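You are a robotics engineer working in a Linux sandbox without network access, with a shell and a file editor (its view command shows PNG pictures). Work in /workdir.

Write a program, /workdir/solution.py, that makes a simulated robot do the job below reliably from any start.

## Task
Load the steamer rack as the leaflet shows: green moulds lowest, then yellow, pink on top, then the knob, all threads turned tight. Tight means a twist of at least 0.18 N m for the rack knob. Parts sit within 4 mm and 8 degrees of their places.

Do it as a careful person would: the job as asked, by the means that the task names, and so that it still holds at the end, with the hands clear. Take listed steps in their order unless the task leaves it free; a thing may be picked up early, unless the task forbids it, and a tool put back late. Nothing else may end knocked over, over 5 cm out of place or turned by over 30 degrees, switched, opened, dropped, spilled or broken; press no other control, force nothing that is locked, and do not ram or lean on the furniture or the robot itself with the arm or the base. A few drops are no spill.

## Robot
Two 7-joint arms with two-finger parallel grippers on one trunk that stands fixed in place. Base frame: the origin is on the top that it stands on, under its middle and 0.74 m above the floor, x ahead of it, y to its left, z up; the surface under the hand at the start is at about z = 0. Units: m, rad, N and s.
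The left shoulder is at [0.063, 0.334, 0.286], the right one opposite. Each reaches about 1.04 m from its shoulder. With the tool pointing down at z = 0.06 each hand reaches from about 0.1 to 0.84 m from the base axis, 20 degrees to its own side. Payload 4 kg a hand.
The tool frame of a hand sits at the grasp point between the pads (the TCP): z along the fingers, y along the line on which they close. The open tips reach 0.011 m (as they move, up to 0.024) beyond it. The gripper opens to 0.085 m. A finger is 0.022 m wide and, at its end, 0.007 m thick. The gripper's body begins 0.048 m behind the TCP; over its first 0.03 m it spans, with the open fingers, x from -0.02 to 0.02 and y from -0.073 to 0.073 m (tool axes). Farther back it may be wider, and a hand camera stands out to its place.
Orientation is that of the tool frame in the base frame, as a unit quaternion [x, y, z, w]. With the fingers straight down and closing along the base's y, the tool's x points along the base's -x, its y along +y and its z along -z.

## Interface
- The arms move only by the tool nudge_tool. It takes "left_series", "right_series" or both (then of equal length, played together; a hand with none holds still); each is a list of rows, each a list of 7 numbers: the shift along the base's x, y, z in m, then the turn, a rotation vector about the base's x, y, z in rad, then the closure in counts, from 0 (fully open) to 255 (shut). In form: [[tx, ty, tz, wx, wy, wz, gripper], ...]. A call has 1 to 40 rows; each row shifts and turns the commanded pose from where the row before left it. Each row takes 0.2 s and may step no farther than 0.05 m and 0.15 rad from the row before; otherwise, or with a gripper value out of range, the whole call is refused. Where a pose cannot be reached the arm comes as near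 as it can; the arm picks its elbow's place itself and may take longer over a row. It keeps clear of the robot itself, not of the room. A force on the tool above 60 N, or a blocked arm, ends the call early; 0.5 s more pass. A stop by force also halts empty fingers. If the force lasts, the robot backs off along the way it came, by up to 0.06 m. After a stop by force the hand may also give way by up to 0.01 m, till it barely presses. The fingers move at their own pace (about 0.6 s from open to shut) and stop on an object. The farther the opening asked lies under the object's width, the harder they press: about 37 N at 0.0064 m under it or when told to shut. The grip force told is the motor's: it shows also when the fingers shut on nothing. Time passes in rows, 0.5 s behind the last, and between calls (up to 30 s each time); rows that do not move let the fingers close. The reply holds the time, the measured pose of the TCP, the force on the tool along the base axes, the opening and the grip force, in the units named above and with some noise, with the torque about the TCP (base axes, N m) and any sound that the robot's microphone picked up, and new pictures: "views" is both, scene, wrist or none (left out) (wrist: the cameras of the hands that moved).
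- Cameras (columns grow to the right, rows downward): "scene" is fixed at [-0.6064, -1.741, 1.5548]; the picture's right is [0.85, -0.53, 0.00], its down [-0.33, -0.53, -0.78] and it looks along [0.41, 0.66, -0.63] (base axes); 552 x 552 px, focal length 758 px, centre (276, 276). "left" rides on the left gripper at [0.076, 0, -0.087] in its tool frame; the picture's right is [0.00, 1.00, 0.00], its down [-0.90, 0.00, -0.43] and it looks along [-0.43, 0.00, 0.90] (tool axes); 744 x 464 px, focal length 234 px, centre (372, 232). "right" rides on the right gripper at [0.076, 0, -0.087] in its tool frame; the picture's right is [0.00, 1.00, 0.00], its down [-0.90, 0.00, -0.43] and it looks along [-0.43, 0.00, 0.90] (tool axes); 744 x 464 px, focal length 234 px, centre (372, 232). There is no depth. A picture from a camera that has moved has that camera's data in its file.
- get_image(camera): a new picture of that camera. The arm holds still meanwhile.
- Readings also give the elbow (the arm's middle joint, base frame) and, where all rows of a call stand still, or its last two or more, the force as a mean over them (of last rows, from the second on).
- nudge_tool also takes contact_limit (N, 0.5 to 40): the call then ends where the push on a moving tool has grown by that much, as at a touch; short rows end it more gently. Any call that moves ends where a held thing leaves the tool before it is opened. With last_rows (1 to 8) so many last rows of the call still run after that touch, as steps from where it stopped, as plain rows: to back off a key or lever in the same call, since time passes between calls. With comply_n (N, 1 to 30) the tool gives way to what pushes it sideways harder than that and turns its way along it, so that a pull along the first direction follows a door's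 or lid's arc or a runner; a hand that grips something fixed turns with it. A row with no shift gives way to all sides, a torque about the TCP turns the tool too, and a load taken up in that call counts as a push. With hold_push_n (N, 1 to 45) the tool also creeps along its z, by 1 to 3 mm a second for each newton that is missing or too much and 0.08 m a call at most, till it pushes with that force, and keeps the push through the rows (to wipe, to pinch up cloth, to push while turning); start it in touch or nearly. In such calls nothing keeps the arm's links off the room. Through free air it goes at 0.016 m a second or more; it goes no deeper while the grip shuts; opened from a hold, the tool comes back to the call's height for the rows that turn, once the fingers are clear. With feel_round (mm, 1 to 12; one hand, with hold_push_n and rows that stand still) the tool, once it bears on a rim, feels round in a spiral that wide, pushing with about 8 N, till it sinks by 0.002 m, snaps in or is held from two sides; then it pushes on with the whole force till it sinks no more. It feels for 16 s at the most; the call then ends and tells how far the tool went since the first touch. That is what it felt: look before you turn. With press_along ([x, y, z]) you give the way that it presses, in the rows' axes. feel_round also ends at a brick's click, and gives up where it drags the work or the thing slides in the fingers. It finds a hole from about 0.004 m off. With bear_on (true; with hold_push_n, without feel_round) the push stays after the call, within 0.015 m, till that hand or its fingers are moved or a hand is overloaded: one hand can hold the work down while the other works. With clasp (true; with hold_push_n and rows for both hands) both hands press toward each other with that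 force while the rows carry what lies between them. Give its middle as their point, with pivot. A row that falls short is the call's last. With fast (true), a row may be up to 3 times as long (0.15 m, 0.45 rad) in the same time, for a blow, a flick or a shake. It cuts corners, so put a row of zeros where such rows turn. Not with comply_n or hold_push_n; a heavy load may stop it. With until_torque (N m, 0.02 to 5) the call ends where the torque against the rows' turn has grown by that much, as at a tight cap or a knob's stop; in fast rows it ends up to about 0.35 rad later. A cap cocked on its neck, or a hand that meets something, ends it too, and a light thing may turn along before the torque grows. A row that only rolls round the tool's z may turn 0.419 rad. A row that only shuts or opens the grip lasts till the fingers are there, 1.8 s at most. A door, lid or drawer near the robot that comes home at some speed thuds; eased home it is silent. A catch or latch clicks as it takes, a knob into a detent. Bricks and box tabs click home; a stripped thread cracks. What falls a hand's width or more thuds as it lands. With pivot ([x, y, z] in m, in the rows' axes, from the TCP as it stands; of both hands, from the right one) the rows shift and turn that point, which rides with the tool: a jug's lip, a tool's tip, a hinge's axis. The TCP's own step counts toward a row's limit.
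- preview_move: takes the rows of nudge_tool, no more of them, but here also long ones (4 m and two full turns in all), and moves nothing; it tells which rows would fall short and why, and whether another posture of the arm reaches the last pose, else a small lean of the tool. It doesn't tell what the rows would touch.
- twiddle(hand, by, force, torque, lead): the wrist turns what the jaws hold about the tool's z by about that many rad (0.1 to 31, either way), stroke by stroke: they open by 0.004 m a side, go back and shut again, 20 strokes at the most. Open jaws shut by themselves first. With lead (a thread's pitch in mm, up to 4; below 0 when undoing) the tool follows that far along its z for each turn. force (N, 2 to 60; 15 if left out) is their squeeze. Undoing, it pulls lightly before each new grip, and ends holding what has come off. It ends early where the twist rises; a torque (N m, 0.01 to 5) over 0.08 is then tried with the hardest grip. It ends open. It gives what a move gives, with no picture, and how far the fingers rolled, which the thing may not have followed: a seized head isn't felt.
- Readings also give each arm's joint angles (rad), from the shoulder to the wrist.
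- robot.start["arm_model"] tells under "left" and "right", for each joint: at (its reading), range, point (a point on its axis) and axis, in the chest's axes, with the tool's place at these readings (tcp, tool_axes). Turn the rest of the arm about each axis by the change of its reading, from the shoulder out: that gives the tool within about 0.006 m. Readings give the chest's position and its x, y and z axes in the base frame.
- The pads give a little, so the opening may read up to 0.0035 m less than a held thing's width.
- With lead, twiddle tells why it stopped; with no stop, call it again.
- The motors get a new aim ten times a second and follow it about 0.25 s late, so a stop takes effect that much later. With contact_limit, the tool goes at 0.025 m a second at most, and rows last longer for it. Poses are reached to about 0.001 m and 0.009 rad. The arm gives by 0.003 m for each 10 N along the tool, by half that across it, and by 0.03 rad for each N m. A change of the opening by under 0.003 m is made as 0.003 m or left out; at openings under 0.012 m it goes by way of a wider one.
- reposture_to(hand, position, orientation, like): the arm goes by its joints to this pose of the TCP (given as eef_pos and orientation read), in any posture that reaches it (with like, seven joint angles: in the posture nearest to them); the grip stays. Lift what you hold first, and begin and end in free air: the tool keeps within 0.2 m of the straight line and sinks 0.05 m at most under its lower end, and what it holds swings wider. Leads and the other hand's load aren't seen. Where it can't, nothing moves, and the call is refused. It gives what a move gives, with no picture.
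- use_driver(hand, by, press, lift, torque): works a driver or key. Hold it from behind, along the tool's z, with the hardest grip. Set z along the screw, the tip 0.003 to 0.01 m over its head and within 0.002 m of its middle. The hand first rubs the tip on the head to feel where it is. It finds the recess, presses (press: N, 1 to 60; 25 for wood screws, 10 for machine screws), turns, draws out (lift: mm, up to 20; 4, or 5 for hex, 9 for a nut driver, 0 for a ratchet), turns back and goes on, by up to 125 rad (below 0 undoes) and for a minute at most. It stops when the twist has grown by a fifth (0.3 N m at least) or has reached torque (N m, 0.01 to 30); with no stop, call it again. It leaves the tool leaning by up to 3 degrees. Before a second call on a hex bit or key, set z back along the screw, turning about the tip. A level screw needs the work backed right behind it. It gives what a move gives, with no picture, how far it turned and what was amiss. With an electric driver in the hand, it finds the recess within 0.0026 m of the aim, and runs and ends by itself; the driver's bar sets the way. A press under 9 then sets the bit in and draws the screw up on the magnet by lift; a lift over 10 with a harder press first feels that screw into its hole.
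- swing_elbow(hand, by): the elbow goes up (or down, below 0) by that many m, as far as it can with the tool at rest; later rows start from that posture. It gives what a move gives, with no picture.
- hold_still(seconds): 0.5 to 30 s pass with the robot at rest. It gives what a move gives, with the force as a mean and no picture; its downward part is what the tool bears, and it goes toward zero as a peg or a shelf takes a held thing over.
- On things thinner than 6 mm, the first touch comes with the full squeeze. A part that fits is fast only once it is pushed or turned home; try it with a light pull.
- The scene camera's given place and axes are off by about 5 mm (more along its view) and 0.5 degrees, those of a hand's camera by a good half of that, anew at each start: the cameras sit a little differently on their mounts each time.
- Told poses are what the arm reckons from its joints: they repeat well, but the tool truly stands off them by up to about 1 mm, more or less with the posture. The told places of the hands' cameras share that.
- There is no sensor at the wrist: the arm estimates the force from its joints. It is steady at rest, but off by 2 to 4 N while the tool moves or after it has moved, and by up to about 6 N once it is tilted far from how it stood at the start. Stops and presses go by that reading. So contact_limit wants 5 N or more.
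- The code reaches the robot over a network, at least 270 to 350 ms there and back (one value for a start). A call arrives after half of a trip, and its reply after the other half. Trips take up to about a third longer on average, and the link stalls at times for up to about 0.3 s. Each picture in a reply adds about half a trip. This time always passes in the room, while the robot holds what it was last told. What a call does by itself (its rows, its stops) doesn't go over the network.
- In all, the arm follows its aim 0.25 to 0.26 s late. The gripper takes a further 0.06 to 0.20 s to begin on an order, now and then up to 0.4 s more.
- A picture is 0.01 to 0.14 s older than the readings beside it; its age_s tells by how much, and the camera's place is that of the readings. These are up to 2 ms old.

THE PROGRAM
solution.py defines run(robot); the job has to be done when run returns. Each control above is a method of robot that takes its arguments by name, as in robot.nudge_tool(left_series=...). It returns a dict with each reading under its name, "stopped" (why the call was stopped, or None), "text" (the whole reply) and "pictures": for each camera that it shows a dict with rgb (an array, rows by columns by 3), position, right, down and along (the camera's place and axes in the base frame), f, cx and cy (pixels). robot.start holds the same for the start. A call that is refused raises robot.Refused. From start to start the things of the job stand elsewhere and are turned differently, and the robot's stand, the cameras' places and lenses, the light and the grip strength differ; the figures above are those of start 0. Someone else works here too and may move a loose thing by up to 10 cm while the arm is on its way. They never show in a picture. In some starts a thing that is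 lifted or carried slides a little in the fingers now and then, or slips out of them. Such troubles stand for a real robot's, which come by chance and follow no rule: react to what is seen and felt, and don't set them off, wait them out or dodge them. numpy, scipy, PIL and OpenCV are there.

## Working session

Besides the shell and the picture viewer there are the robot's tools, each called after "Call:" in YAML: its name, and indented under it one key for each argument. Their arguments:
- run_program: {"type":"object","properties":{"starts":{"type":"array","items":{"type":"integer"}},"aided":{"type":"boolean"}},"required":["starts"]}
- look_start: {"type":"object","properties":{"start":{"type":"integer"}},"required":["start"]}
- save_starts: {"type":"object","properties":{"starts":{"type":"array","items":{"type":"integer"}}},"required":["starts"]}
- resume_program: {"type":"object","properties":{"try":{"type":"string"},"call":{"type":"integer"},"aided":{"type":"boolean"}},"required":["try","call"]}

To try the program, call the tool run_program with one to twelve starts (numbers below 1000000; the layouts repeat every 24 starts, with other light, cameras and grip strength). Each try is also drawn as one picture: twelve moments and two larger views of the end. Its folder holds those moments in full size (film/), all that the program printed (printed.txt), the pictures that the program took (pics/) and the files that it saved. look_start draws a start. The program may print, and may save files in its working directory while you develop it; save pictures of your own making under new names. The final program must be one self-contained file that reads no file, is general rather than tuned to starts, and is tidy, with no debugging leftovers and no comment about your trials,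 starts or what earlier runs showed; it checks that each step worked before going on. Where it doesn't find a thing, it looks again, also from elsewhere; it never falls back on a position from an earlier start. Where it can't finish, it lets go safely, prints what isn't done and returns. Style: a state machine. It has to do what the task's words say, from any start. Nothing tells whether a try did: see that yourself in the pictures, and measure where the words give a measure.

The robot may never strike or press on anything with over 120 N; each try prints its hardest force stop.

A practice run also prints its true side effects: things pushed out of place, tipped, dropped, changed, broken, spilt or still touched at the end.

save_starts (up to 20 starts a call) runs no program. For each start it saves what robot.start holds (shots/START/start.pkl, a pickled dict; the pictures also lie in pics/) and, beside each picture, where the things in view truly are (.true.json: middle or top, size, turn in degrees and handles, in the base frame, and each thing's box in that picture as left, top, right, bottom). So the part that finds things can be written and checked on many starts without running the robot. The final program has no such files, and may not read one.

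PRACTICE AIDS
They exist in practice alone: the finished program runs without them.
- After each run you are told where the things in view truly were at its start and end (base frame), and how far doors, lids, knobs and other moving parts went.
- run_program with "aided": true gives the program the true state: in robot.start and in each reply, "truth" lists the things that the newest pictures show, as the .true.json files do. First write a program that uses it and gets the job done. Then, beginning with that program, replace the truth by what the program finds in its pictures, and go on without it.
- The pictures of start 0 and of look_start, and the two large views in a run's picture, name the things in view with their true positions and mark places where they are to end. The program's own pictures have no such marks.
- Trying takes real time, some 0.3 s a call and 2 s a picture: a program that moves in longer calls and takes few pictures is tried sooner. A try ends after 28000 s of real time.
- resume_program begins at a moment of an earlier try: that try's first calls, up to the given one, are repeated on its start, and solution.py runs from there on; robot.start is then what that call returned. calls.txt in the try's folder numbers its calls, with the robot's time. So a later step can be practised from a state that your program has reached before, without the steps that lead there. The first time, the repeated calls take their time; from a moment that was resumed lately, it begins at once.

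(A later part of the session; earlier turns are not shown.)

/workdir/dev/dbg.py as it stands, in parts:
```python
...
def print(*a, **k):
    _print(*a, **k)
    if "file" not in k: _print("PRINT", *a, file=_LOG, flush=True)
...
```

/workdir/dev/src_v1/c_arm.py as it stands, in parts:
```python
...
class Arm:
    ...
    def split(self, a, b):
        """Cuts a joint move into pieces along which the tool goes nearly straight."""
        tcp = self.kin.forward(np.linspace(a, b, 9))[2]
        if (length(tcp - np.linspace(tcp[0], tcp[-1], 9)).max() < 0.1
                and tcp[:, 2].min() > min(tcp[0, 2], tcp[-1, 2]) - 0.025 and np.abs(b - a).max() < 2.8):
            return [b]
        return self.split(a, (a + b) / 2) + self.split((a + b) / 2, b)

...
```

Call:
run_program:
  starts: [210,200,56,89,44,92,82,54,201,205,208,211]
  aided: true

```text
start 210: the program ran to its end; ended at 524 s after 289 calls; force stops 0; side effects: none; picture: runs/040_start210/film.png
truly, at the start (base frame, m): steamer rack foot middle [0.377, 0.002, 0.081], turned -100.0 degrees; steamer plate middle [0.303, 0.361, 0.014], turned -92.0 degrees; green cake mould middle [0.369, -0.235, 0.021], turned -89.0 degrees; green cake mould middle [0.289, -0.159, 0.021], turned -89.0 degrees; green cake mould middle [0.448, -0.312, 0.021], turned -89.0 degrees; rack spacer middle [0.429, 0.499, 0.013], turned -153.0 degrees; steamer plate middle [0.297, 0.197, 0.014], turned -92.0 degrees; yellow cake mould middle [0.176, -0.251, 0.017], turned 42.0 degrees; yellow cake mould middle [0.367, -0.157, 0.021], turned -89.0 degrees; yellow cake mould middle [0.447, -0.234, 0.021], turned -89.0 degrees; rack spacer middle [0.279, 0.513, 0.013], turned -177.0 degrees; steamer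 plate middle [0.441, 0.274, 0.014], turned -92.0 degrees; pink cake mould middle [0.291, -0.237, 0.021], turned -89.0 degrees; pink cake mould middle [0.37, -0.313, 0.021], turned -89.0 degrees; pink cake mould middle [0.445, -0.156, 0.021], turned -89.0 degrees; rack knob middle [0.42, 0.164, 0.024], turned -7.0 degrees
truly, at the end (base frame, m): steamer rack foot middle [0.377, 0.003, 0.081], turned -100.0 degrees; steamer plate middle [0.303, 0.361, 0.014], turned -92.0 degrees; green cake mould middle [0.378, -0.044, 0.036], turned -102.0 degrees; green cake mould middle [0.417, 0.025, 0.036], turned -104.0 degrees; green cake mould middle [0.448, -0.312, 0.021], turned -89.0 degrees; rack spacer middle [0.429, 0.499, 0.013], turned -153.0 degrees; steamer plate middle [0.377, 0.002, 0.044], turned -60.0 degrees; yellow cake mould middle [0.176, -0.251, 0.017], turned 42.0 degrees; yellow cake mould middle [0.367, -0.157, 0.021], turned -89.0 degrees; rack spacer middle [0.279, 0.513, 0.013], turned -177.0 degrees; steamer plate middle [0.441, 0.274, 0.014], turned -92.0 degrees; pink cake mould middle [0.291, -0.237, 0.021], turned -89.0 degrees; pink cake mould middle [0.37, -0.313, 0.021], turned -89.0 degrees; pink cake mould middle [0.445, -0.156, 0.021], turned -89.0 degrees; rack knob middle [0.42, 0.164, 0.024], turned -7.0 degrees; rack tray middle [0.37, 0.277, 0.007], turned -92.0 degrees
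check: the green mould is not seen in its place
not found: green mould
Not done: green mould, green mould, spacer, plate, yellow mould, yellow mould, yellow mould, spacer, plate, pink mould, pink mould, pink mould, knob

start 200: the program ran to its end; ended at 764 s after 435 calls; force stops 0; side effects: none; picture: runs/040_start200/film.png
truly, at the start (base frame, m): steamer rack foot middle [0.404, -0.005, 0.081], turned 57.0 degrees; steamer plate middle [0.292, 0.364, 0.014], turned -88.0 degrees; green cake mould middle [0.358, -0.24, 0.021], turned -90.0 degrees; green cake mould middle [0.27, -0.159, 0.021], turned 7.0 degrees; green cake mould middle [0.436, -0.318, 0.021], turned -90.0 degrees; rack spacer middle [0.403, 0.537, 0.013], turned 153.0 degrees; steamer plate middle [0.299, 0.2, 0.014], turned -88.0 degrees; yellow cake mould middle [0.157, -0.282, 0.017], turned 107.0 degrees; yellow cake mould middle [0.358, -0.162, 0.021], turned -90.0 degrees; yellow cake mould middle [0.436, -0.24, 0.021], turned -90.0 degrees; rack spacer middle [0.49, 0.431, 0.017], turned 145.0 degrees; steamer plate middle [0.436, 0.287, 0.014], turned -88.0 degrees; pink cake mould middle [0.28, -0.24, 0.021], turned -90.0 degrees; pink cake mould middle [0.358, -0.318, 0.021], turned -90.0 degrees; pink cake mould middle [0.436, -0.162, 0.021], turned -90.0 degrees; rack knob middle [0.455, 0.168, 0.024], turned -88.0 degrees
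truly, at the end (base frame, m): steamer rack foot middle [0.404, -0.004, 0.081], turned 57.0 degrees; steamer plate middle [0.292, 0.364, 0.014], turned -88.0 degrees; green cake mould middle [0.36, 0.002, 0.039], turned -37.0 degrees; green cake mould middle [0.433, 0.033, 0.036], turned -85.0 degrees; green cake mould middle [0.419, -0.046, 0.036], turned 70.0 degrees; rack spacer middle [0.403, 0.537, 0.013], turned 153.0 degrees; steamer plate middle [0.403, -0.003, 0.044], turned -159.0 degrees; yellow cake mould middle [0.157, -0.282, 0.017], turned 107.0 degrees; yellow cake mould middle [0.358, -0.162, 0.021], turned -90.0 degrees; yellow cake mould middle [0.436, -0.24, 0.021], turned -90.0 degrees; rack spacer middle [0.49, 0.431, 0.017], turned 145.0 degrees; steamer plate middle [0.436, 0.287, 0.014], turned -88.0 degrees; pink cake mould middle [0.28, -0.24, 0.021], turned -90.0 degrees; pink cake mould middle [0.358, -0.318, 0.021], turned -90.0 degrees; pink cake mould middle [0.436, -0.162, 0.021], turned -90.0 degrees; rack knob middle [0.455, 0.168, 0.024], turned -88.0 degrees
grasp: the fingers met something on their way down to the green mould
check: the green mould is not seen in its place
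check: the green mould is not seen in its place
choose: no way was found to bring a green mould to the rack
not found: green mould
Not done: green mould, green mould, spacer, plate, yellow mould, yellow mould, yellow mould, spacer, plate, pink mould, pink mould, pink mould, knob

start 56: the program ran to its end; ended at 706 s after 497 calls; force stops 0; side effects: none; picture: runs/040_start56/film.png
truly, at the start (base frame, m): steamer rack foot middle [0.404, -0.005, 0.081], turned 57.0 degrees; steamer plate middle [0.292, 0.364, 0.014], turned -88.0 degrees; green cake mould middle [0.358, -0.24, 0.021], turned -90.0 degrees; green cake mould middle [0.27, -0.159, 0.021], turned 7.0 degrees; green cake mould middle [0.436, -0.318, 0.021], turned -90.0 degrees; rack spacer middle [0.403, 0.537, 0.013], turned 153.0 degrees; steamer plate middle [0.299, 0.2, 0.014], turned -88.0 degrees; yellow cake mould middle [0.157, -0.282, 0.017], turned 107.0 degrees; yellow cake mould middle [0.358, -0.162, 0.021], turned -90.0 degrees; yellow cake mould middle [0.436, -0.24, 0.021], turned -90.0 degrees; rack spacer middle [0.49, 0.431, 0.017], turned 145.0 degrees; steamer plate middle [0.436, 0.287, 0.014], turned -88.0 degrees; pink cake mould middle [0.28, -0.24, 0.021], turned -90.0 degrees; pink cake mould middle [0.358, -0.318, 0.021], turned -90.0 degrees; pink cake mould middle [0.436, -0.162, 0.021], turned -90.0 degrees; rack knob middle [0.455, 0.168, 0.024], turned -88.0 degrees
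truly, at the end (base frame, m): steamer rack foot middle [0.404, -0.005, 0.081], turned 57.0 degrees; steamer plate middle [0.292, 0.364, 0.014], turned -88.0 degrees; green cake mould middle [0.372, -0.039, 0.036], turned -60.0 degrees; green cake mould middle [0.449, -0.018, 0.039], turned 46.0 degrees; green cake mould middle [0.391, 0.036, 0.045], turned -79.0 degrees; rack spacer middle [0.403, 0.537, 0.013], turned 153.0 degrees; steamer plate middle [0.404, -0.006, 0.044], turned -103.0 degrees; yellow cake mould middle [0.157, -0.282, 0.017], turned 107.0 degrees; yellow cake mould middle [0.358, -0.162, 0.021], turned -90.0 degrees; yellow cake mould middle [0.436, -0.24, 0.021], turned -90.0 degrees; rack spacer middle [0.49, 0.431, 0.017], turned 145.0 degrees; steamer plate middle [0.436, 0.287, 0.014], turned -88.0 degrees; pink cake mould middle [0.28, -0.24, 0.021], turned -90.0 degrees; pink cake mould middle [0.358, -0.318, 0.021], turned -90.0 degrees; pink cake mould middle [0.436, -0.162, 0.021], turned -90.0 degrees; rack knob middle [0.455, 0.168, 0.024], turned -88.0 degrees

start 89: the program ran to its end; ended at 538 s after 329 calls; force stops 0; side effects: steam green2 is still touched; picture: runs/040_start89/film.png
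truly, at the start (base frame, m): steamer rack foot middle [0.256, 0.0, 0.081], turned -93.0 degrees; steamer plate middle [0.208, 0.367, 0.014], turned -90.0 degrees; green cake mould middle [0.268, -0.237, 0.021], turned -92.0 degrees; green cake mould middle [0.19, -0.137, 0.021], turned 51.0 degrees; green cake mould middle [0.343, -0.318, 0.021], turned -92.0 degrees; rack spacer middle [0.377, 0.531, 0.013], turned -67.0 degrees; steamer plate middle [0.208, 0.203, 0.014], turned -90.0 degrees; yellow cake mould middle [0.186, -0.239, 0.021], turned -55.0 degrees; yellow cake mould middle [0.271, -0.159, 0.021], turned -92.0 degrees; yellow cake mould middle [0.346, -0.24, 0.021], turned -92.0 degrees; rack spacer middle [0.385, 0.44, 0.017], turned 137.0 degrees; steamer plate middle [0.349, 0.285, 0.014], turned -90.0 degrees; pink cake mould middle [0.265, -0.315, 0.021], turned -92.0 degrees; pink cake mould middle [0.371, -0.153, 0.021], turned -67.0 degrees; rack knob middle [0.365, 0.137, 0.024], turned 18.0 degrees; steamer leaflet middle [0.521, -0.38, 0.133], turned -89.0 degrees
truly, at the end (base frame, m): steamer rack foot middle [0.256, 0.0, 0.081], turned -93.0 degrees; steamer plate middle [0.208, 0.367, 0.014], turned -90.0 degrees; green cake mould middle [0.265, 0.045, 0.037], turned -7.0 degrees; green cake mould middle [0.289, -0.031, 0.036], turned 30.0 degrees; green cake mould middle [0.212, -0.012, 0.074], turned 161.0 degrees; steamer plate middle [0.256, 0.0, 0.044], turned -14.0 degrees; yellow cake mould middle [0.186, -0.239, 0.021], turned -55.0 degrees; yellow cake mould middle [0.271, -0.159, 0.021], turned -92.0 degrees; yellow cake mould middle [0.346, -0.24, 0.021], turned -92.0 degrees; rack spacer middle [0.385, 0.44,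 0.017], turned 137.0 degrees; steamer plate middle [0.349, 0.285, 0.014], turned -90.0 degrees; pink cake mould middle [0.065, -0.235, 0.017], turned -24.0 degrees; pink cake mould middle [0.265, -0.315, 0.021], turned -92.0 degrees; pink cake mould middle [0.371, -0.153, 0.021], turned -67.0 degrees; rack knob middle [0.365, 0.137, 0.024], turned 18.0 degrees; mould tray middle [0.268, -0.237, 0.007], turned -92.0 degrees
approach: the left arm has no room to go on
carry: the left arm has no room to go on
carry: the left hand did not arrive: stopped in row 3 (left hand): the held thing left the tool; the commanded pose is now the measured one
exp Trouble('the right hand did not arrive: stopped in row 2 (right hand): the held thing left the tool; the commanded pose is now the measured one')
exp Trouble('the right hand did not arrive: it fell short')

start 44: the program ran to its end; ended at 767 s after 464 calls; force stops 0; side effects: none; picture: runs/040_start44/film.png
truly, at the start (base frame, m): steamer rack foot middle [0.261, 0.006, 0.081], turned 17.0 degrees; steamer plate middle [0.258, 0.367, 0.014], turned -90.0 degrees; green cake mould middle [0.308, -0.24, 0.021], turned -90.0 degrees; green cake mould middle [0.211, -0.154, 0.021], turned 153.0 degrees; green cake mould middle [0.386, -0.318, 0.021], turned -90.0 degrees; rack spacer middle [0.279, 0.511, 0.013], turned 95.0 degrees; steamer plate middle [0.258, 0.203, 0.014], turned -90.0 degrees; yellow cake mould middle [0.093, -0.225, 0.017], turned -176.0 degrees; yellow cake mould middle [0.308, -0.162, 0.021], turned -90.0 degrees; yellow cake mould middle [0.407, -0.241, 0.021], turned -129.0 degrees; rack spacer middle [0.394, 0.384, 0.017], turned 87.0 degrees; steamer plate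 middle [0.399, 0.285, 0.014], turned -90.0 degrees; pink cake mould middle [0.23, -0.24, 0.021], turned -90.0 degrees; pink cake mould middle [0.308, -0.318, 0.021], turned -90.0 degrees; pink cake mould middle [0.386, -0.162, 0.021], turned -90.0 degrees; rack knob middle [0.384, 0.162, 0.024], turned -9.0 degrees
truly, at the end (base frame, m): steamer rack foot middle [0.261, 0.007, 0.081], turned 17.0 degrees; steamer plate middle [0.258, 0.367, 0.014], turned -90.0 degrees; green cake mould middle [0.239, -0.033, 0.036], turned -85.0 degrees; green cake mould middle [0.306, 0.011, 0.038], turned -153.0 degrees; green cake mould middle [0.237, 0.048, 0.036], turned -27.0 degrees; steamer plate middle [0.261, 0.007, 0.044], turned -89.0 degrees; yellow cake mould middle [0.093, -0.225, 0.017], turned -176.0 degrees; yellow cake mould middle [0.308, -0.162, 0.021], turned -90.0 degrees; yellow cake mould middle [0.407, -0.241, 0.021], turned -129.0 degrees; rack spacer middle [0.394, 0.384, 0.017], turned 87.0 degrees; steamer plate middle [0.399, 0.285, 0.014], turned -90.0 degrees; pink cake mould middle [0.23, -0.24, 0.021], turned -90.0 degrees; pink cake mould middle [0.308, -0.318, 0.021], turned -90.0 degrees; pink cake mould middle [0.386, -0.162, 0.021], turned -90.0 degrees; rack knob middle [0.384, 0.162, 0.024], turned -9.0 degrees; red tea towel middle [0.297, -0.475, 0.018], its own corners [[0.353, -0.417, 0.001], [0.391, -0.461, 0.001], [0.2, -0.561, 0.001], [0.229, -0.359, 0.01]], 24% lying open
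check: the green mould is not seen in its place
check: the green mould is not seen in its place
not found: green mould
Not done: green mould, green mould, spacer, plate, yellow mould, yellow mould, yellow mould, spacer, plate, pink mould, pink mould, pink mould, knob

start 92: the program ran to its end; ended at 307 s after 160 calls; force stops 0; side effects: none; picture: runs/040_start92/film.png
truly, at the start (base frame, m): steamer rack foot middle [0.261, 0.006, 0.081], turned 17.0 degrees; steamer plate middle [0.258, 0.367, 0.014], turned -90.0 degrees; green cake mould middle [0.308, -0.24, 0.021], turned -90.0 degrees; green cake mould middle [0.211, -0.154, 0.021], turned 153.0 degrees; green cake mould middle [0.386, -0.318, 0.021], turned -90.0 degrees; rack spacer middle [0.279, 0.511, 0.013], turned 95.0 degrees; steamer plate middle [0.258, 0.203, 0.014], turned -90.0 degrees; yellow cake mould middle [0.093, -0.225, 0.017], turned -176.0 degrees; yellow cake mould middle [0.308, -0.162, 0.021], turned -90.0 degrees; yellow cake mould middle [0.407, -0.241, 0.021], turned -129.0 degrees; rack spacer middle [0.394, 0.384, 0.017], turned 87.0 degrees; steamer plate middle [0.399, 0.285, 0.014], turned -90.0 degrees; pink cake mould middle [0.23, -0.24, 0.021], turned -90.0 degrees; pink cake mould middle [0.308, -0.318, 0.021], turned -90.0 degrees; pink cake mould middle [0.386, -0.162, 0.021], turned -90.0 degrees; rack knob middle [0.384, 0.162, 0.024], turned -9.0 degrees
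truly, at the end (base frame, m): steamer rack foot middle [0.261, 0.006, 0.081], turned 17.0 degrees; steamer plate middle [0.258, 0.367, 0.014], turned -90.0 degrees; green cake mould middle [0.24, -0.036, 0.036], turned -104.0 degrees; green cake mould middle [0.307, 0.008, 0.036], turned 75.0 degrees; green cake mould middle [0.236, 0.044, 0.036], turned 52.0 degrees; rack spacer middle [0.279, 0.511, 0.013], turned 95.0 degrees; steamer plate middle [0.261, 0.006, 0.044], turned -86.0 degrees; yellow cake mould middle [0.093, -0.225, 0.017], turned -176.0 degrees; yellow cake mould middle [0.308, -0.162, 0.021], turned -90.0 degrees; yellow cake mould middle [0.407, -0.241, 0.021], turned -129.0 degrees; rack spacer middle [0.394, 0.384, 0.017], turned 87.0 degrees; steamer plate middle [0.399, 0.285, 0.014], turned -90.0 degrees; pink cake mould middle [0.23, -0.24, 0.021], turned -90.0 degrees; pink cake mould middle [0.308, -0.318, 0.021], turned -90.0 degrees; pink cake mould middle [0.386, -0.162, 0.021], turned -90.0 degrees; rack knob middle [0.384, 0.162, 0.024], turned -9.0 degrees
exp Trouble('the right hand did not arrive: stopped in row 3 (right hand): the held thing left the tool; the commanded pose is now the measured one')
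exp Trouble('the right hand did not arrive: stopped in row 1 (right hand): the held thing left the tool; the commanded pose is now the measured one')

start 82: the program ran to its end; ended at 649 s after 440 calls; force stops 0; side effects: none; picture: runs/040_start82/film.png
truly, at the start (base frame, m): steamer rack foot middle [0.296, -0.196, 0.081], turned -54.0 degrees; steamer plate middle [0.29, 0.168, 0.014], turned -89.0 degrees; green cake mould middle [0.358, -0.44, 0.021], turned -90.0 degrees; green cake mould middle [0.285, -0.349, 0.021], turned -156.0 degrees; green cake mould middle [0.436, -0.518, 0.021], turned -90.0 degrees; rack spacer middle [0.418, 0.233, 0.017], turned 101.0 degrees; steamer plate middle [0.292, 0.004, 0.014], turned -89.0 degrees; yellow cake mould middle [0.175, -0.413, 0.017], turned -45.0 degrees; yellow cake mould middle [0.358, -0.362, 0.021], turned -90.0 degrees; yellow cake mould middle [0.436, -0.44, 0.021], turned -90.0 degrees; rack spacer middle [0.474, 0.209, 0.017], turned -89.0 degrees; steamer plate middle [0.432, 0.087, 0.014], turned -89.0 degrees; pink cake mould middle [0.259, -0.462, 0.021], turned -3.0 degrees; pink cake mould middle [0.358, -0.518, 0.021], turned -90.0 degrees; pink cake mould middle [0.461, -0.368, 0.021], turned 8.0 degrees; rack knob middle [0.447, -0.057, 0.024], turned -139.0 degrees
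truly, at the end (base frame, m): steamer rack foot middle [0.296, -0.195, 0.081], turned -54.0 degrees; steamer plate middle [0.29, 0.168, 0.014], turned -89.0 degrees; green cake mould middle [0.327, -0.23, 0.039], turned -62.0 degrees; green cake mould middle [0.31, -0.152, 0.039], turned -78.0 degrees; green cake mould middle [0.251, -0.204, 0.036], turned 175.0 degrees; rack spacer middle [0.418, 0.233, 0.017], turned 101.0 degrees; steamer plate middle [0.296, -0.196, 0.044], turned -21.0 degrees; yellow cake mould middle [0.175, -0.413, 0.017], turned -45.0 degrees; yellow cake mould middle [0.358, -0.362, 0.021], turned -90.0 degrees; yellow cake mould middle [0.436, -0.44, 0.021], turned -90.0 degrees; rack spacer middle [0.474, 0.209, 0.017], turned -89.0 degrees; steamer plate middle [0.432, 0.087, 0.014], turned -89.0 degrees; pink cake mould middle [0.259, -0.462, 0.021], turned -3.0 degrees; pink cake mould middle [0.358, -0.518, 0.021], turned -90.0 degrees; pink cake mould middle [0.461, -0.368, 0.021], turned 8.0 degrees; rack knob middle [0.447, -0.057, 0.024], turned -139.0 degrees
exp Trouble('the right hand did not arrive: it fell short')

start 54: the program ran to its end; ended at 1073 s after 515 calls; force stops 0; side effects: none; picture: runs/040_start54/film.png
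truly, at the start (base frame, m): steamer rack foot middle [0.19, 0.004, 0.081], turned 113.0 degrees; steamer plate middle [0.208, 0.367, 0.014], turned -90.0 degrees; green cake mould middle [0.258, -0.24, 0.021], turned -90.0 degrees; green cake mould middle [0.181, -0.185, 0.021], turned 99.0 degrees; green cake mould middle [0.336, -0.318, 0.021], turned -90.0 degrees; rack spacer middle [0.37, 0.534, 0.013], turned 178.0 degrees; steamer plate middle [0.208, 0.203, 0.014], turned -90.0 degrees; yellow cake mould middle [-0.019, -0.25, 0.017], turned -4.0 degrees; yellow cake mould middle [0.258, -0.162, 0.021], turned -90.0 degrees; yellow cake mould middle [0.336, -0.24, 0.021], turned -90.0 degrees; rack spacer middle [0.353, 0.48, 0.013], turned -75.0 degrees; steamer plate middle [0.349, 0.285, 0.014], turned -90.0 degrees; pink cake mould middle [0.059, -0.204, 0.017], turned -2.0 degrees; pink cake mould middle [0.258, -0.318, 0.021], turned -90.0 degrees; pink cake mould middle [0.336, -0.162, 0.021], turned -90.0 degrees; rack knob middle [0.352, 0.138, 0.024], turned -125.0 degrees
truly, at the end (base frame, m): steamer rack foot middle [0.19, 0.004, 0.081], turned 113.0 degrees; steamer plate middle [0.208, 0.367, 0.014], turned -90.0 degrees; green cake mould middle [0.223, 0.035, 0.036], turned -125.0 degrees; green cake mould middle [0.199, -0.042, 0.036], turned 138.0 degrees; green cake mould middle [0.145, 0.02, 0.036], turned 173.0 degrees; rack spacer middle [0.37, 0.534, 0.013], turned 178.0 degrees; steamer plate middle [0.189, 0.005, 0.044], turned -48.0 degrees; yellow cake mould middle [-0.019, -0.25, 0.017], turned -4.0 degrees; yellow cake mould middle [0.258, -0.162, 0.021], turned -90.0 degrees; yellow cake mould middle [0.336, -0.24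, 0.021], turned -90.0 degrees; rack spacer middle [0.353, 0.48, 0.013], turned -75.0 degrees; steamer plate middle [0.349, 0.285, 0.014], turned -90.0 degrees; pink cake mould middle [0.059, -0.204, 0.017], turned -2.0 degrees; pink cake mould middle [0.258, -0.318, 0.021], turned -90.0 degrees; pink cake mould middle [0.336, -0.162, 0.021], turned -90.0 degrees; rack knob middle [0.352, 0.138, 0.024], turned -125.0 degrees
check: the green mould is not seen in its place
seat: the green mould did not go down to its place: stopped in row 7 (right hand): the force on the tool changed by as much as was asked; the commanded pose now lies on the row's line, as far along as the tool got
check: the green mould is not seen in its place
parking: the right hand did not arrive: stopped in row 7 (right hand): the arm was blocked (forearm on something outside); the commanded pose is now the measured one
approach: the green mould is not where it was
parking: the left elbow did not swing: it fell short
not found: green mould
Not done: green mould, green mould, spacer, plate, yellow mould, yellow mould, yellow mould, spacer, plate, pink mould, pink mould, pink mould, knob

start 201: the program ran to its end; ended at 479 s after 204 calls; force stops 0; side effects: none; picture: runs/040_start201/film.png
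truly, at the start (base frame, m): steamer rack foot middle [0.377, -0.216, 0.081], turned 87.0 degrees; steamer plate middle [0.268, 0.164, 0.014], turned -83.0 degrees; green cake mould middle [0.358, -0.44, 0.021], turned -90.0 degrees; green cake mould middle [0.28, -0.362, 0.021], turned -90.0 degrees; green cake mould middle [0.436, -0.518, 0.021], turned -90.0 degrees; rack spacer middle [0.439, 0.256, 0.017], turned -174.0 degrees; steamer plate middle [0.289, 0.001, 0.014], turned -83.0 degrees; yellow cake mould middle [0.28, -0.518, 0.021], turned -90.0 degrees; yellow cake mould middle [0.358, -0.362, 0.021], turned -90.0 degrees; yellow cake mould middle [0.436, -0.44, 0.021], turned -90.0 degrees; rack spacer middle [0.466, 0.215, 0.017], turned -127.0 degrees; steamer plate middle [0.418, 0.101, 0.014], turned -83.0 degrees; pink cake mould middle [0.195, -0.498, 0.017], turned -141.0 degrees; pink cake mould middle [0.358, -0.518, 0.021], turned -90.0 degrees; pink cake mould middle [0.436, -0.362, 0.021], turned -90.0 degrees; rack knob middle [0.448, -0.016, 0.024], turned -83.0 degrees
truly, at the end (base frame, m): steamer rack foot middle [0.376, -0.217, 0.081], turned 87.0 degrees; steamer plate middle [0.268, 0.164, 0.014], turned -83.0 degrees; green cake mould middle [0.332, -0.23, 0.045], turned -128.0 degrees; green cake mould middle [0.41, -0.248, 0.036], turned -168.0 degrees; green cake mould middle [0.436, -0.518, 0.021], turned -90.0 degrees; rack spacer middle [0.439, 0.256, 0.017], turned -174.0 degrees; steamer plate middle [0.376, -0.217, 0.044], turned 109.0 degrees; yellow cake mould middle [0.28, -0.518, 0.021], turned -90.0 degrees; yellow cake mould middle [0.358, -0.362, 0.021], turned -90.0 degrees; yellow cake mould middle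 [0.436, -0.44, 0.021], turned -90.0 degrees; rack spacer middle [0.466, 0.215, 0.017], turned -127.0 degrees; steamer plate middle [0.418, 0.101, 0.014], turned -83.0 degrees; pink cake mould middle [0.195, -0.498, 0.017], turned -141.0 degrees; pink cake mould middle [0.358, -0.518, 0.021], turned -90.0 degrees; pink cake mould middle [0.436, -0.362, 0.021], turned -90.0 degrees; rack knob middle [0.448, -0.016, 0.024], turned -83.0 degrees
check: the green mould is not seen in its place
not found: green mould
Not done: green mould, green mould, spacer, plate, yellow mould, yellow mould, yellow mould, spacer, plate, pink mould, pink mould, pink mould, knob

start 205: the program ran to its end; ended at 374 s after 167 calls; force stops 0; side effects: none; picture: runs/040_start205/film.png
truly, at the start (base frame, m): steamer rack foot middle [0.419, 0.007, 0.081], turned -179.0 degrees; steamer plate middle [0.274, 0.364, 0.014], turned -90.0 degrees; green cake mould middle [0.358, -0.24, 0.021], turned -90.0 degrees; green cake mould middle [0.28, -0.162, 0.021], turned -90.0 degrees; green cake mould middle [0.436, -0.318, 0.021], turned -90.0 degrees; rack spacer middle [0.39, 0.421, 0.017], turned 119.0 degrees; steamer plate middle [0.273, 0.2, 0.014], turned -90.0 degrees; yellow cake mould middle [0.201, -0.35, 0.017], turned -60.0 degrees; yellow cake mould middle [0.358, -0.162, 0.021], turned -90.0 degrees; yellow cake mould middle [0.436, -0.24, 0.021], turned -90.0 degrees; rack spacer middle [0.441, 0.521, 0.013], turned -134.0 degrees; steamer plate middle [0.414, 0.281, 0.014], turned -90.0 degrees; pink cake mould middle [0.167, -0.24, 0.017], turned -28.0 degrees; pink cake mould middle [0.358, -0.318, 0.021], turned -90.0 degrees; pink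 cake mould middle [0.46, -0.138, 0.021], turned 25.0 degrees; rack knob middle [0.418, 0.136, 0.024], turned 27.0 degrees
truly, at the end (base frame, m): steamer rack foot middle [0.419, 0.007, 0.081], turned -179.0 degrees; steamer plate middle [0.274, 0.364, 0.014], turned -90.0 degrees; green cake mould middle [0.421, -0.039, 0.036], turned -113.0 degrees; green cake mould middle [0.457, 0.031, 0.039], turned -117.0 degrees; green cake mould middle [0.436, -0.318, 0.021], turned -90.0 degrees; rack spacer middle [0.39, 0.421, 0.017], turned 119.0 degrees; steamer plate middle [0.42, 0.007, 0.044], turned -60.0 degrees; yellow cake mould middle [0.201, -0.35, 0.017], turned -60.0 degrees; yellow cake mould middle [0.358, -0.162, 0.021], turned -90.0 degrees; yellow cake mould middle [0.436, -0.24, 0.021], turned -90.0 degrees; rack spacer middle [0.441, 0.521, 0.013], turned -134.0 degrees; steamer plate middle [0.414, 0.281, 0.014], turned -90.0 degrees; pink cake mould middle [0.167, -0.24, 0.017], turned -28.0 degrees; pink cake mould middle [0.358, -0.318, 0.021], turned -90.0 degrees; pink cake mould middle [0.46, -0.138, 0.021], turned 25.0 degrees; rack knob middle [0.418, 0.136, 0.024], turned 27.0 degrees
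check: the green mould is not seen in its place
not found: green mould
Not done: green mould, green mould, spacer, plate, yellow mould, yellow mould, yellow mould, spacer, plate, pink mould, pink mould, pink mould, knob

start 208: the program ran to its end; ended at 625 s after 390 calls; force stops 0; side effects: none; picture: runs/040_start208/film.png
truly, at the start (base frame, m): steamer rack foot middle [0.304, -0.205, 0.081], turned -81.0 degrees; steamer plate middle [0.28, 0.162, 0.014], turned -91.0 degrees; green cake mould middle [0.367, -0.432, 0.021], turned -89.0 degrees; green cake mould middle [0.288, -0.355, 0.021], turned -89.0 degrees; green cake mould middle [0.447, -0.509, 0.021], turned -89.0 degrees; rack spacer middle [0.274, 0.316, 0.013], turned 135.0 degrees; steamer plate middle [0.279, -0.002, 0.014], turned -91.0 degrees; yellow cake mould middle [0.15, -0.426, 0.017], turned 4.0 degrees; yellow cake mould middle [0.366, -0.354, 0.021], turned -89.0 degrees; yellow cake mould middle [0.445, -0.431, 0.021], turned -89.0 degrees; rack spacer middle [0.423, 0.324, 0.013], turned 111.0 degrees; steamer plate middle [0.421, 0.078, 0.014], turned -91.0 degrees; pink cake mould middle [0.155, -0.528, 0.017], turned 86.0 degrees; pink cake mould middle [0.369, -0.51, 0.021], turned -89.0 degrees; pink cake mould middle [0.444, -0.353, 0.021], turned -89.0 degrees; rack knob middle [0.433, -0.042, 0.024], turned -91.0 degrees
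truly, at the end (base frame, m): steamer rack foot middle [0.304, -0.205, 0.081], turned -81.0 degrees; steamer plate middle [0.28, 0.162, 0.014], turned -91.0 degrees; green cake mould middle [0.273, -0.236, 0.045], turned -102.0 degrees; green cake mould middle [0.347, -0.216, 0.037], turned -86.0 degrees; green cake mould middle [0.292, -0.161, 0.036], turned -174.0 degrees; rack spacer middle [0.274, 0.316, 0.013], turned 135.0 degrees; steamer plate middle [0.304, -0.205, 0.044], turned -106.0 degrees; yellow cake mould middle [0.15, -0.426, 0.017], turned 4.0 degrees; yellow cake mould middle [0.366, -0.354, 0.021], turned -89.0 degrees; yellow cake mould middle [0.445, -0.431, 0.021], turned -89.0 degrees; steamer plate middle [0.421, 0.078, 0.014], turned -91.0 degrees; pink cake mould middle [0.155, -0.528, 0.017], turned 86.0 degrees; pink cake mould middle [0.369, -0.51, 0.021], turned -89.0 degrees; pink cake mould middle [0.444, -0.353, 0.021], turned -89.0 degrees; rack knob middle [0.433, -0.042, 0.024], turned -91.0 degrees; rack tray middle [0.35, 0.079, 0.007], turned -91.0 degrees

start 211: the program ran to its end; ended at 774 s after 548 calls; force stops 0; side effects: none; picture: runs/040_start211/film.png
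truly, at the start (base frame, m): steamer rack foot middle [0.405, -0.006, 0.081], turned 176.0 degrees; steamer plate middle [0.308, 0.367, 0.014], turned -90.0 degrees; green cake mould middle [0.358, -0.24, 0.021], turned -90.0 degrees; green cake mould middle [0.28, -0.162, 0.021], turned -90.0 degrees; green cake mould middle [0.436, -0.318, 0.021], turned -90.0 degrees; rack spacer middle [0.456, 0.555, 0.013], turned -176.0 degrees; steamer plate middle [0.308, 0.203, 0.014], turned -90.0 degrees; yellow cake mould middle [0.28, -0.318, 0.021], turned -90.0 degrees; yellow cake mould middle [0.358, -0.162, 0.021], turned -90.0 degrees; yellow cake mould middle [0.436, -0.24, 0.021], turned -90.0 degrees; rack spacer middle [0.492, 0.407, 0.017], turned -90.0 degrees; steamer plate middle [0.449, 0.285, 0.014], turned -90.0 degrees; pink cake mould middle [0.175, -0.265, 0.017], turned 30.0 degrees; pink cake mould middle [0.358, -0.318, 0.021], turned -90.0 degrees; pink cake mould middle [0.454, -0.147, 0.021], turned -150.0 degrees; rack knob middle [0.443, 0.166, 0.024], turned 100.0 degrees
truly, at the end (base frame, m): steamer rack foot middle [0.405, -0.006, 0.081], turned 176.0 degrees; steamer plate middle [0.308, 0.367, 0.014], turned -90.0 degrees; green cake mould middle [0.374, -0.04, 0.036], turned -130.0 degrees; green cake mould middle [0.452, -0.016, 0.038], turned -171.0 degrees; green cake mould middle [0.393, 0.039, 0.036], turned -72.0 degrees; rack spacer middle [0.456, 0.555, 0.013], turned -176.0 degrees; steamer plate middle [0.405, -0.006, 0.044], turned -104.0 degrees; yellow cake mould middle [0.28, -0.318, 0.021], turned -90.0 degrees; yellow cake mould middle [0.358, -0.162, 0.021], turned -90.0 degrees; yellow cake mould middle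 [0.436, -0.24, 0.021], turned -90.0 degrees; rack spacer middle [0.492, 0.407, 0.017], turned -90.0 degrees; steamer plate middle [0.449, 0.285, 0.014], turned -90.0 degrees; pink cake mould middle [0.175, -0.265, 0.017], turned 30.0 degrees; pink cake mould middle [0.358, -0.318, 0.021], turned -90.0 degrees; pink cake mould middle [0.454, -0.147, 0.021], turned -150.0 degrees; rack knob middle [0.443, 0.166, 0.024], turned 100.0 degrees
```

```bash
cd /workdir; export OMP_NUM_THREADS=1; cat > dev/t_exp.py <<'EOF'
import glob,json,sys,numpy as np
np.set_printoptions(precision=1,suppress=True,linewidth=220)
wrap=lambda a,p=360:(a+p/2)%p-p/2
R=[]
for f in sorted(glob.glob(f'/workdir/runs/{sys.argv[1]}_*/exp.txt')):
    for l in open(f): r=json.loads(l); r['run']=f.split('/')[-2][9:]; R.append(r)
C=[r for r in R if r['kind']=='cycle']; print(len(C))
def dy(a,b): return wrap(b['plate'][3]-a['plate'][3],120) if a['plate'] and b['plate'] else 0
def mt(T,xy): return [m[4] for m in sorted(T['moulds'],key=lambda m:np.hypot(m[0]-xy[0],m[1]-xy[1]))]
for r in C:
    d=[dy(r['before'],r['lifted']),dy(r['lifted'],r['seated']),dy(r['seated'],r['released'])]; r['d']=d
    t=[mt(r[k],r['xy']) for k in('before','lifted','seated','released')]
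    if max(map(abs,d[1:]))>=4 or max(t[3]+[0])>max(t[1][1:]+[0])+2:
        print(r['run'],'n',r['number'],'v',r['variant'],'dz %.1f deep %.1f'%(r['dz']*1e3,r['deep']*1e3),'err',np.array(r['err'])*1e3,'stop',r['stop'],'dF',np.array(r['dF']),'dyaw',d,'pt',[r[k]['plate'] and r[k]['plate'][4] for k in('before','lifted','seated','released')],t,'tilt %.0f'%np.degrees(r['tilt']))
for v in range(3):
  for a,b in((-3,-1.5),(-1.5,0),(0,1.5),(1.5,3)):
    S=[r for r in C if r['variant']==v and a<=r['dz']*1e3<b]; print(v,a,b,len(S),'lift',sum(abs(r['d'][0])>=4 for r in S),'seat',sum(abs(r['d'][1])>=4 for r in S),'rel',sum(abs(r['d'][2])>=4 for r in S))
for r in R:
    if r['kind']=='cock':
        z=lambda T:min(T['moulds'],key=lambda m:np.hypot(m[0]-r['xy'][0],m[1]-r['xy'][1]))[2]
        print(r['run'],'th %.0f up %.1f'%(r['th'],r['up']*1e3),r['stop'],'n',r['after']['n'],mt(r['after'],r['xy']),z(r['after']),[(mt(x['T'],r['xy']),x['stop'],round(x['z']*1e3,1),x['F'][2]) for x in r['fixed']])
EOF
python3 dev/t_exp.py 040
```

```text
255
200 n 2 v 1 dz 2.8 deep 0.7 err [-0.7  0.8] stop False dF [-0.1 -0.1 -0.6] dyaw [0.0, 0.0, -8.0] pt [0, 2, 2, 0] [[0, 0], [0, 2], [0, 2], [0, 0]] tilt 10
200 n 2 v 0 dz -2.6 deep 0.9 err [-0.4  1.1] stop True dF [ 0.9 -1.9  1.3] dyaw [-1.0, 1.0, -1.0] pt [0, 0, 1, 0] [[0, 0, 0], [0, 0, 0], [2, 3, 1], [0, 10, 0]] tilt 10
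201 n 2 v 2 dz -0.1 deep -1.1 err [-0.6  1. ] stop False dF [0.4 0.2 0.8] dyaw [-6.0, -4.0, 0.0] pt [0, 3, 2, 0] [[0, 0], [2, 3], [2, 2], [0, 0]] tilt 10
201 n 2 v 1 dz -0.7 deep -1.5 err [0.1 3.2] stop True dF [0.2 0.  0.1] dyaw [-7.0, -1.0, -6.0] pt [0, 2, 4, 0] [[0, 0], [2, 2], [5, 4], [30, 0]] tilt 10
205 n 2 v 1 dz 2.0 deep -1.7 err [0.9 0.8] stop False dF [-0.1 -0.2 -0.1] dyaw [5.0, 5.0, 0.0] pt [0, 0, 0, 0] [[0, 9], [2, 9], [2, 9], [0, 9]] tilt 10
208 n 2 v 1 dz 2.1 deep -1.6 err [0.1 1.3] stop False dF [-0.2 -0.4 -0.2] dyaw [-1.0, 0.0, 3.0] pt [0, 3, 1, 0] [[0, 0], [0, 3], [0, 1], [40, 4]] tilt 50
210 n 2 v 1 dz -3.0 deep 0.6 err [-2.   0.9] stop False dF [-0.9 -1.8  3.1] dyaw [1.0, -4.0, 0.0] pt [0, 0, 5, 0] [[0, 0], [1, 0], [4, 5], [0, 0]] tilt 10
210 n 2 v 0 dz -2.2 deep -1.8 err [-1.1  0.5] stop False dF [0.4 0.4 2. ] dyaw [2.0, 3.0, 14.0] pt [0, 0, 4, 0] [[0, 0], [1, 0], [2, 4], [0, 0]] tilt 10
211 n 3 v 1 dz -2.7 deep -1.3 err [0.4 0. ] stop False dF [ 0.7 -0.8  1.4] dyaw [-2.0, -3.0, 0.0] pt [0, 0, 4, 0] [[0, 0, 0], [1, 0, 0], [4, 4, 8], [0, 0, 6]] tilt 10
44 n 2 v 2 dz 1.9 deep 0.8 err [-1.  1.] stop False dF [ 0.   0.  -0.5] dyaw [0.0, 0.0, 10.0] pt [0, 2, 1, 0] [[0, 0], [0, 2], [0, 1], [8, 0]] tilt 10
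44 n 2 v 0 dz -1.4 deep 0.3 err [ 0.9 -0.9] stop False dF [-0.5  0.2  2.2] dyaw [0.0, 1.0, 7.0] pt [0, 0, 1, 0] [[0, 0], [0, 0], [1, 1], [0, 12]] tilt 10
44 n 2 v 2 dz -2.3 deep -1.1 err [-0.1 -0.8] stop True dF [ 1.9 -2.2  4.5] dyaw [0.0, 0.0, 11.0] pt [0, 2, 0, 0] [[0, 12], [0, 13], [0, 12], [0, 12]] tilt 10
44 n 2 v 1 dz -2.1 deep -0.7 err [-0.3  1.5] stop True dF [-0.1  0.1  0.3] dyaw [-2.0, -4.0, 0.0] pt [0, 0, 1, 0] [[0, 12, 0], [0, 12, 0], [2, 1, 11], [0, 0, 12]] tilt 10
54 n 2 v 0 dz -3.0 deep 1.0 err [-1.7  1.3] stop True dF [-1.  -0.5  1.4] dyaw [-2.0, 5.0, 0.0] pt [0, 0, 1, 0] [[0, 0], [1, 5], [1, 5], [0, 4]] tilt 40
54 n 2 v 2 dz -1.7 deep -0.3 err [ 0.9 -0.2] stop True dF [-0.2 -1.4  1.7] dyaw [-2.0, -1.0, 3.0] pt [0, 0, 1, 0] [[0, 0, 0], [0, 0, 0], [1, 1, 2], [0, 5, 0]] tilt 10
92 n 3 v 1 dz -1.5 deep 0.1 err [-0.3  0.7] stop False dF [ 0.7 -0.3  8.6] dyaw [0.0, -1.0, 0.0] pt [0, 0, 2, 0] [[0, 0, 0], [0, 0, 0], [2, 2, 3], [0, 4, 0]] tilt 10
0 -3 -1.5 24 lift 1 seat 1 rel 1
0 -1.5 0 19 lift 1 seat 0 rel 1
0 0 1.5 18 lift 4 seat 0 rel 0
0 1.5 3 22 lift 4 seat 0 rel 0
1 -3 -1.5 13 lift 0 seat 2 rel 0
1 -1.5 0 18 lift 2 seat 0 rel 1
1 0 1.5 21 lift 4 seat 0 rel 0
1 1.5 3 27 lift 7 seat 1 rel 1
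2 -3 -1.5 18 lift 0 seat 0 rel 1
2 -1.5 0 22 lift 1 seat 1 rel 0
2 0 1.5 21 lift 1 seat 0 rel 0
2 1.5 3 32 lift 2 seat 0 rel 1
208 th -20 up 10.8 False n 18 [0, 4, 38] 0.036 []
208 th -9 up 5.0 False n 19 [0, 38, 4] 0.036 []
208 th -9 up 5.6 False n 20 [0, 38, 4] 0.036 []
208 th -20 up 9.8 False n 21 [0, 38, 4] 0.036 []
208 th -9 up 4.0 False n 22 [0, 38, 4] 0.036 []
208 th -6 up 2.0 False n 23 [0, 38, 4] 0.036 []
208 th -26 up 11.5 False n 24 [8, 38, 4] 0.039 [([6, 38, 4], False, -0.7, 5.0), ([5, 38, 4], False, -1.0, 2.2)]
208 th -6 up 1.0 False n 27 [0, 4, 38] 0.036 []
208 th -12 up 4.5 False n 28 [0, 4, 38] 0.036 []
208 th -6 up 1.7 False n 29 [0, 38, 4] 0.036 []
211 th 20 up 8.8 False n 18 [0, 0, 5] 0.036 []
211 th 12 up 4.3 False n 19 [0, 0, 5] 0.036 []
211 th 6 up 3.0 False n 20 [0, 0, 5] 0.036 []
211 th 20 up 7.1 False n 21 [0, 0, 5] 0.036 []
211 th 26 up 10.9 False n 22 [4, 0, 5] 0.037 [([0, 0, 5], False, -1.1, 3.8)]
211 th 9 up 3.1 False n 24 [0, 0, 5] 0.036 []
211 th 26 up 10.9 False n 25 [0, 0, 5] 0.036 []
211 th 32 up 15.6 False n 26 [29, 0, 5] 0.045 [([0, 5, 0], False, -0.6, 1.4)]
211 th 20 up 9.6 False n 28 [0, 0, 5] 0.036 []
211 th 6 up 2.7 False n 29 [0, 5, 0] 0.036 []
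56 th 20 up 10.5 False n 18 [0, 0, 0] 0.036 []
56 th 20 up 7.5 False n 19 [13, 0, 0] 0.04 [([9, 0, 8], False, -0.8, 5.3), ([8, 0, 8], False, -0.7, 5.0)]
56 th 32 up 13.7 False n 22 [30, 0, 9] 0.045 [([29, 0, 9], True, 5.9, 1.0), ([30, 0, 8], True, 1.6, 2.4)]
82 th 16 up 8.3 False n 18 [0, 8, 8] 0.036 []
82 th 16 up 6.6 False n 19 [0, 8, 8] 0.036 []
82 th 6 up 0.9 False n 20 [0, 8, 8] 0.036 []
82 th 6 up 4.7 False n 21 [0, 8, 8] 0.036 []
82 th 16 up 6.2 False n 22 [0, 8, 8] 0.036 []
82 th 26 up 9.6 False n 23 [0, 8, 8] 0.036 []
```

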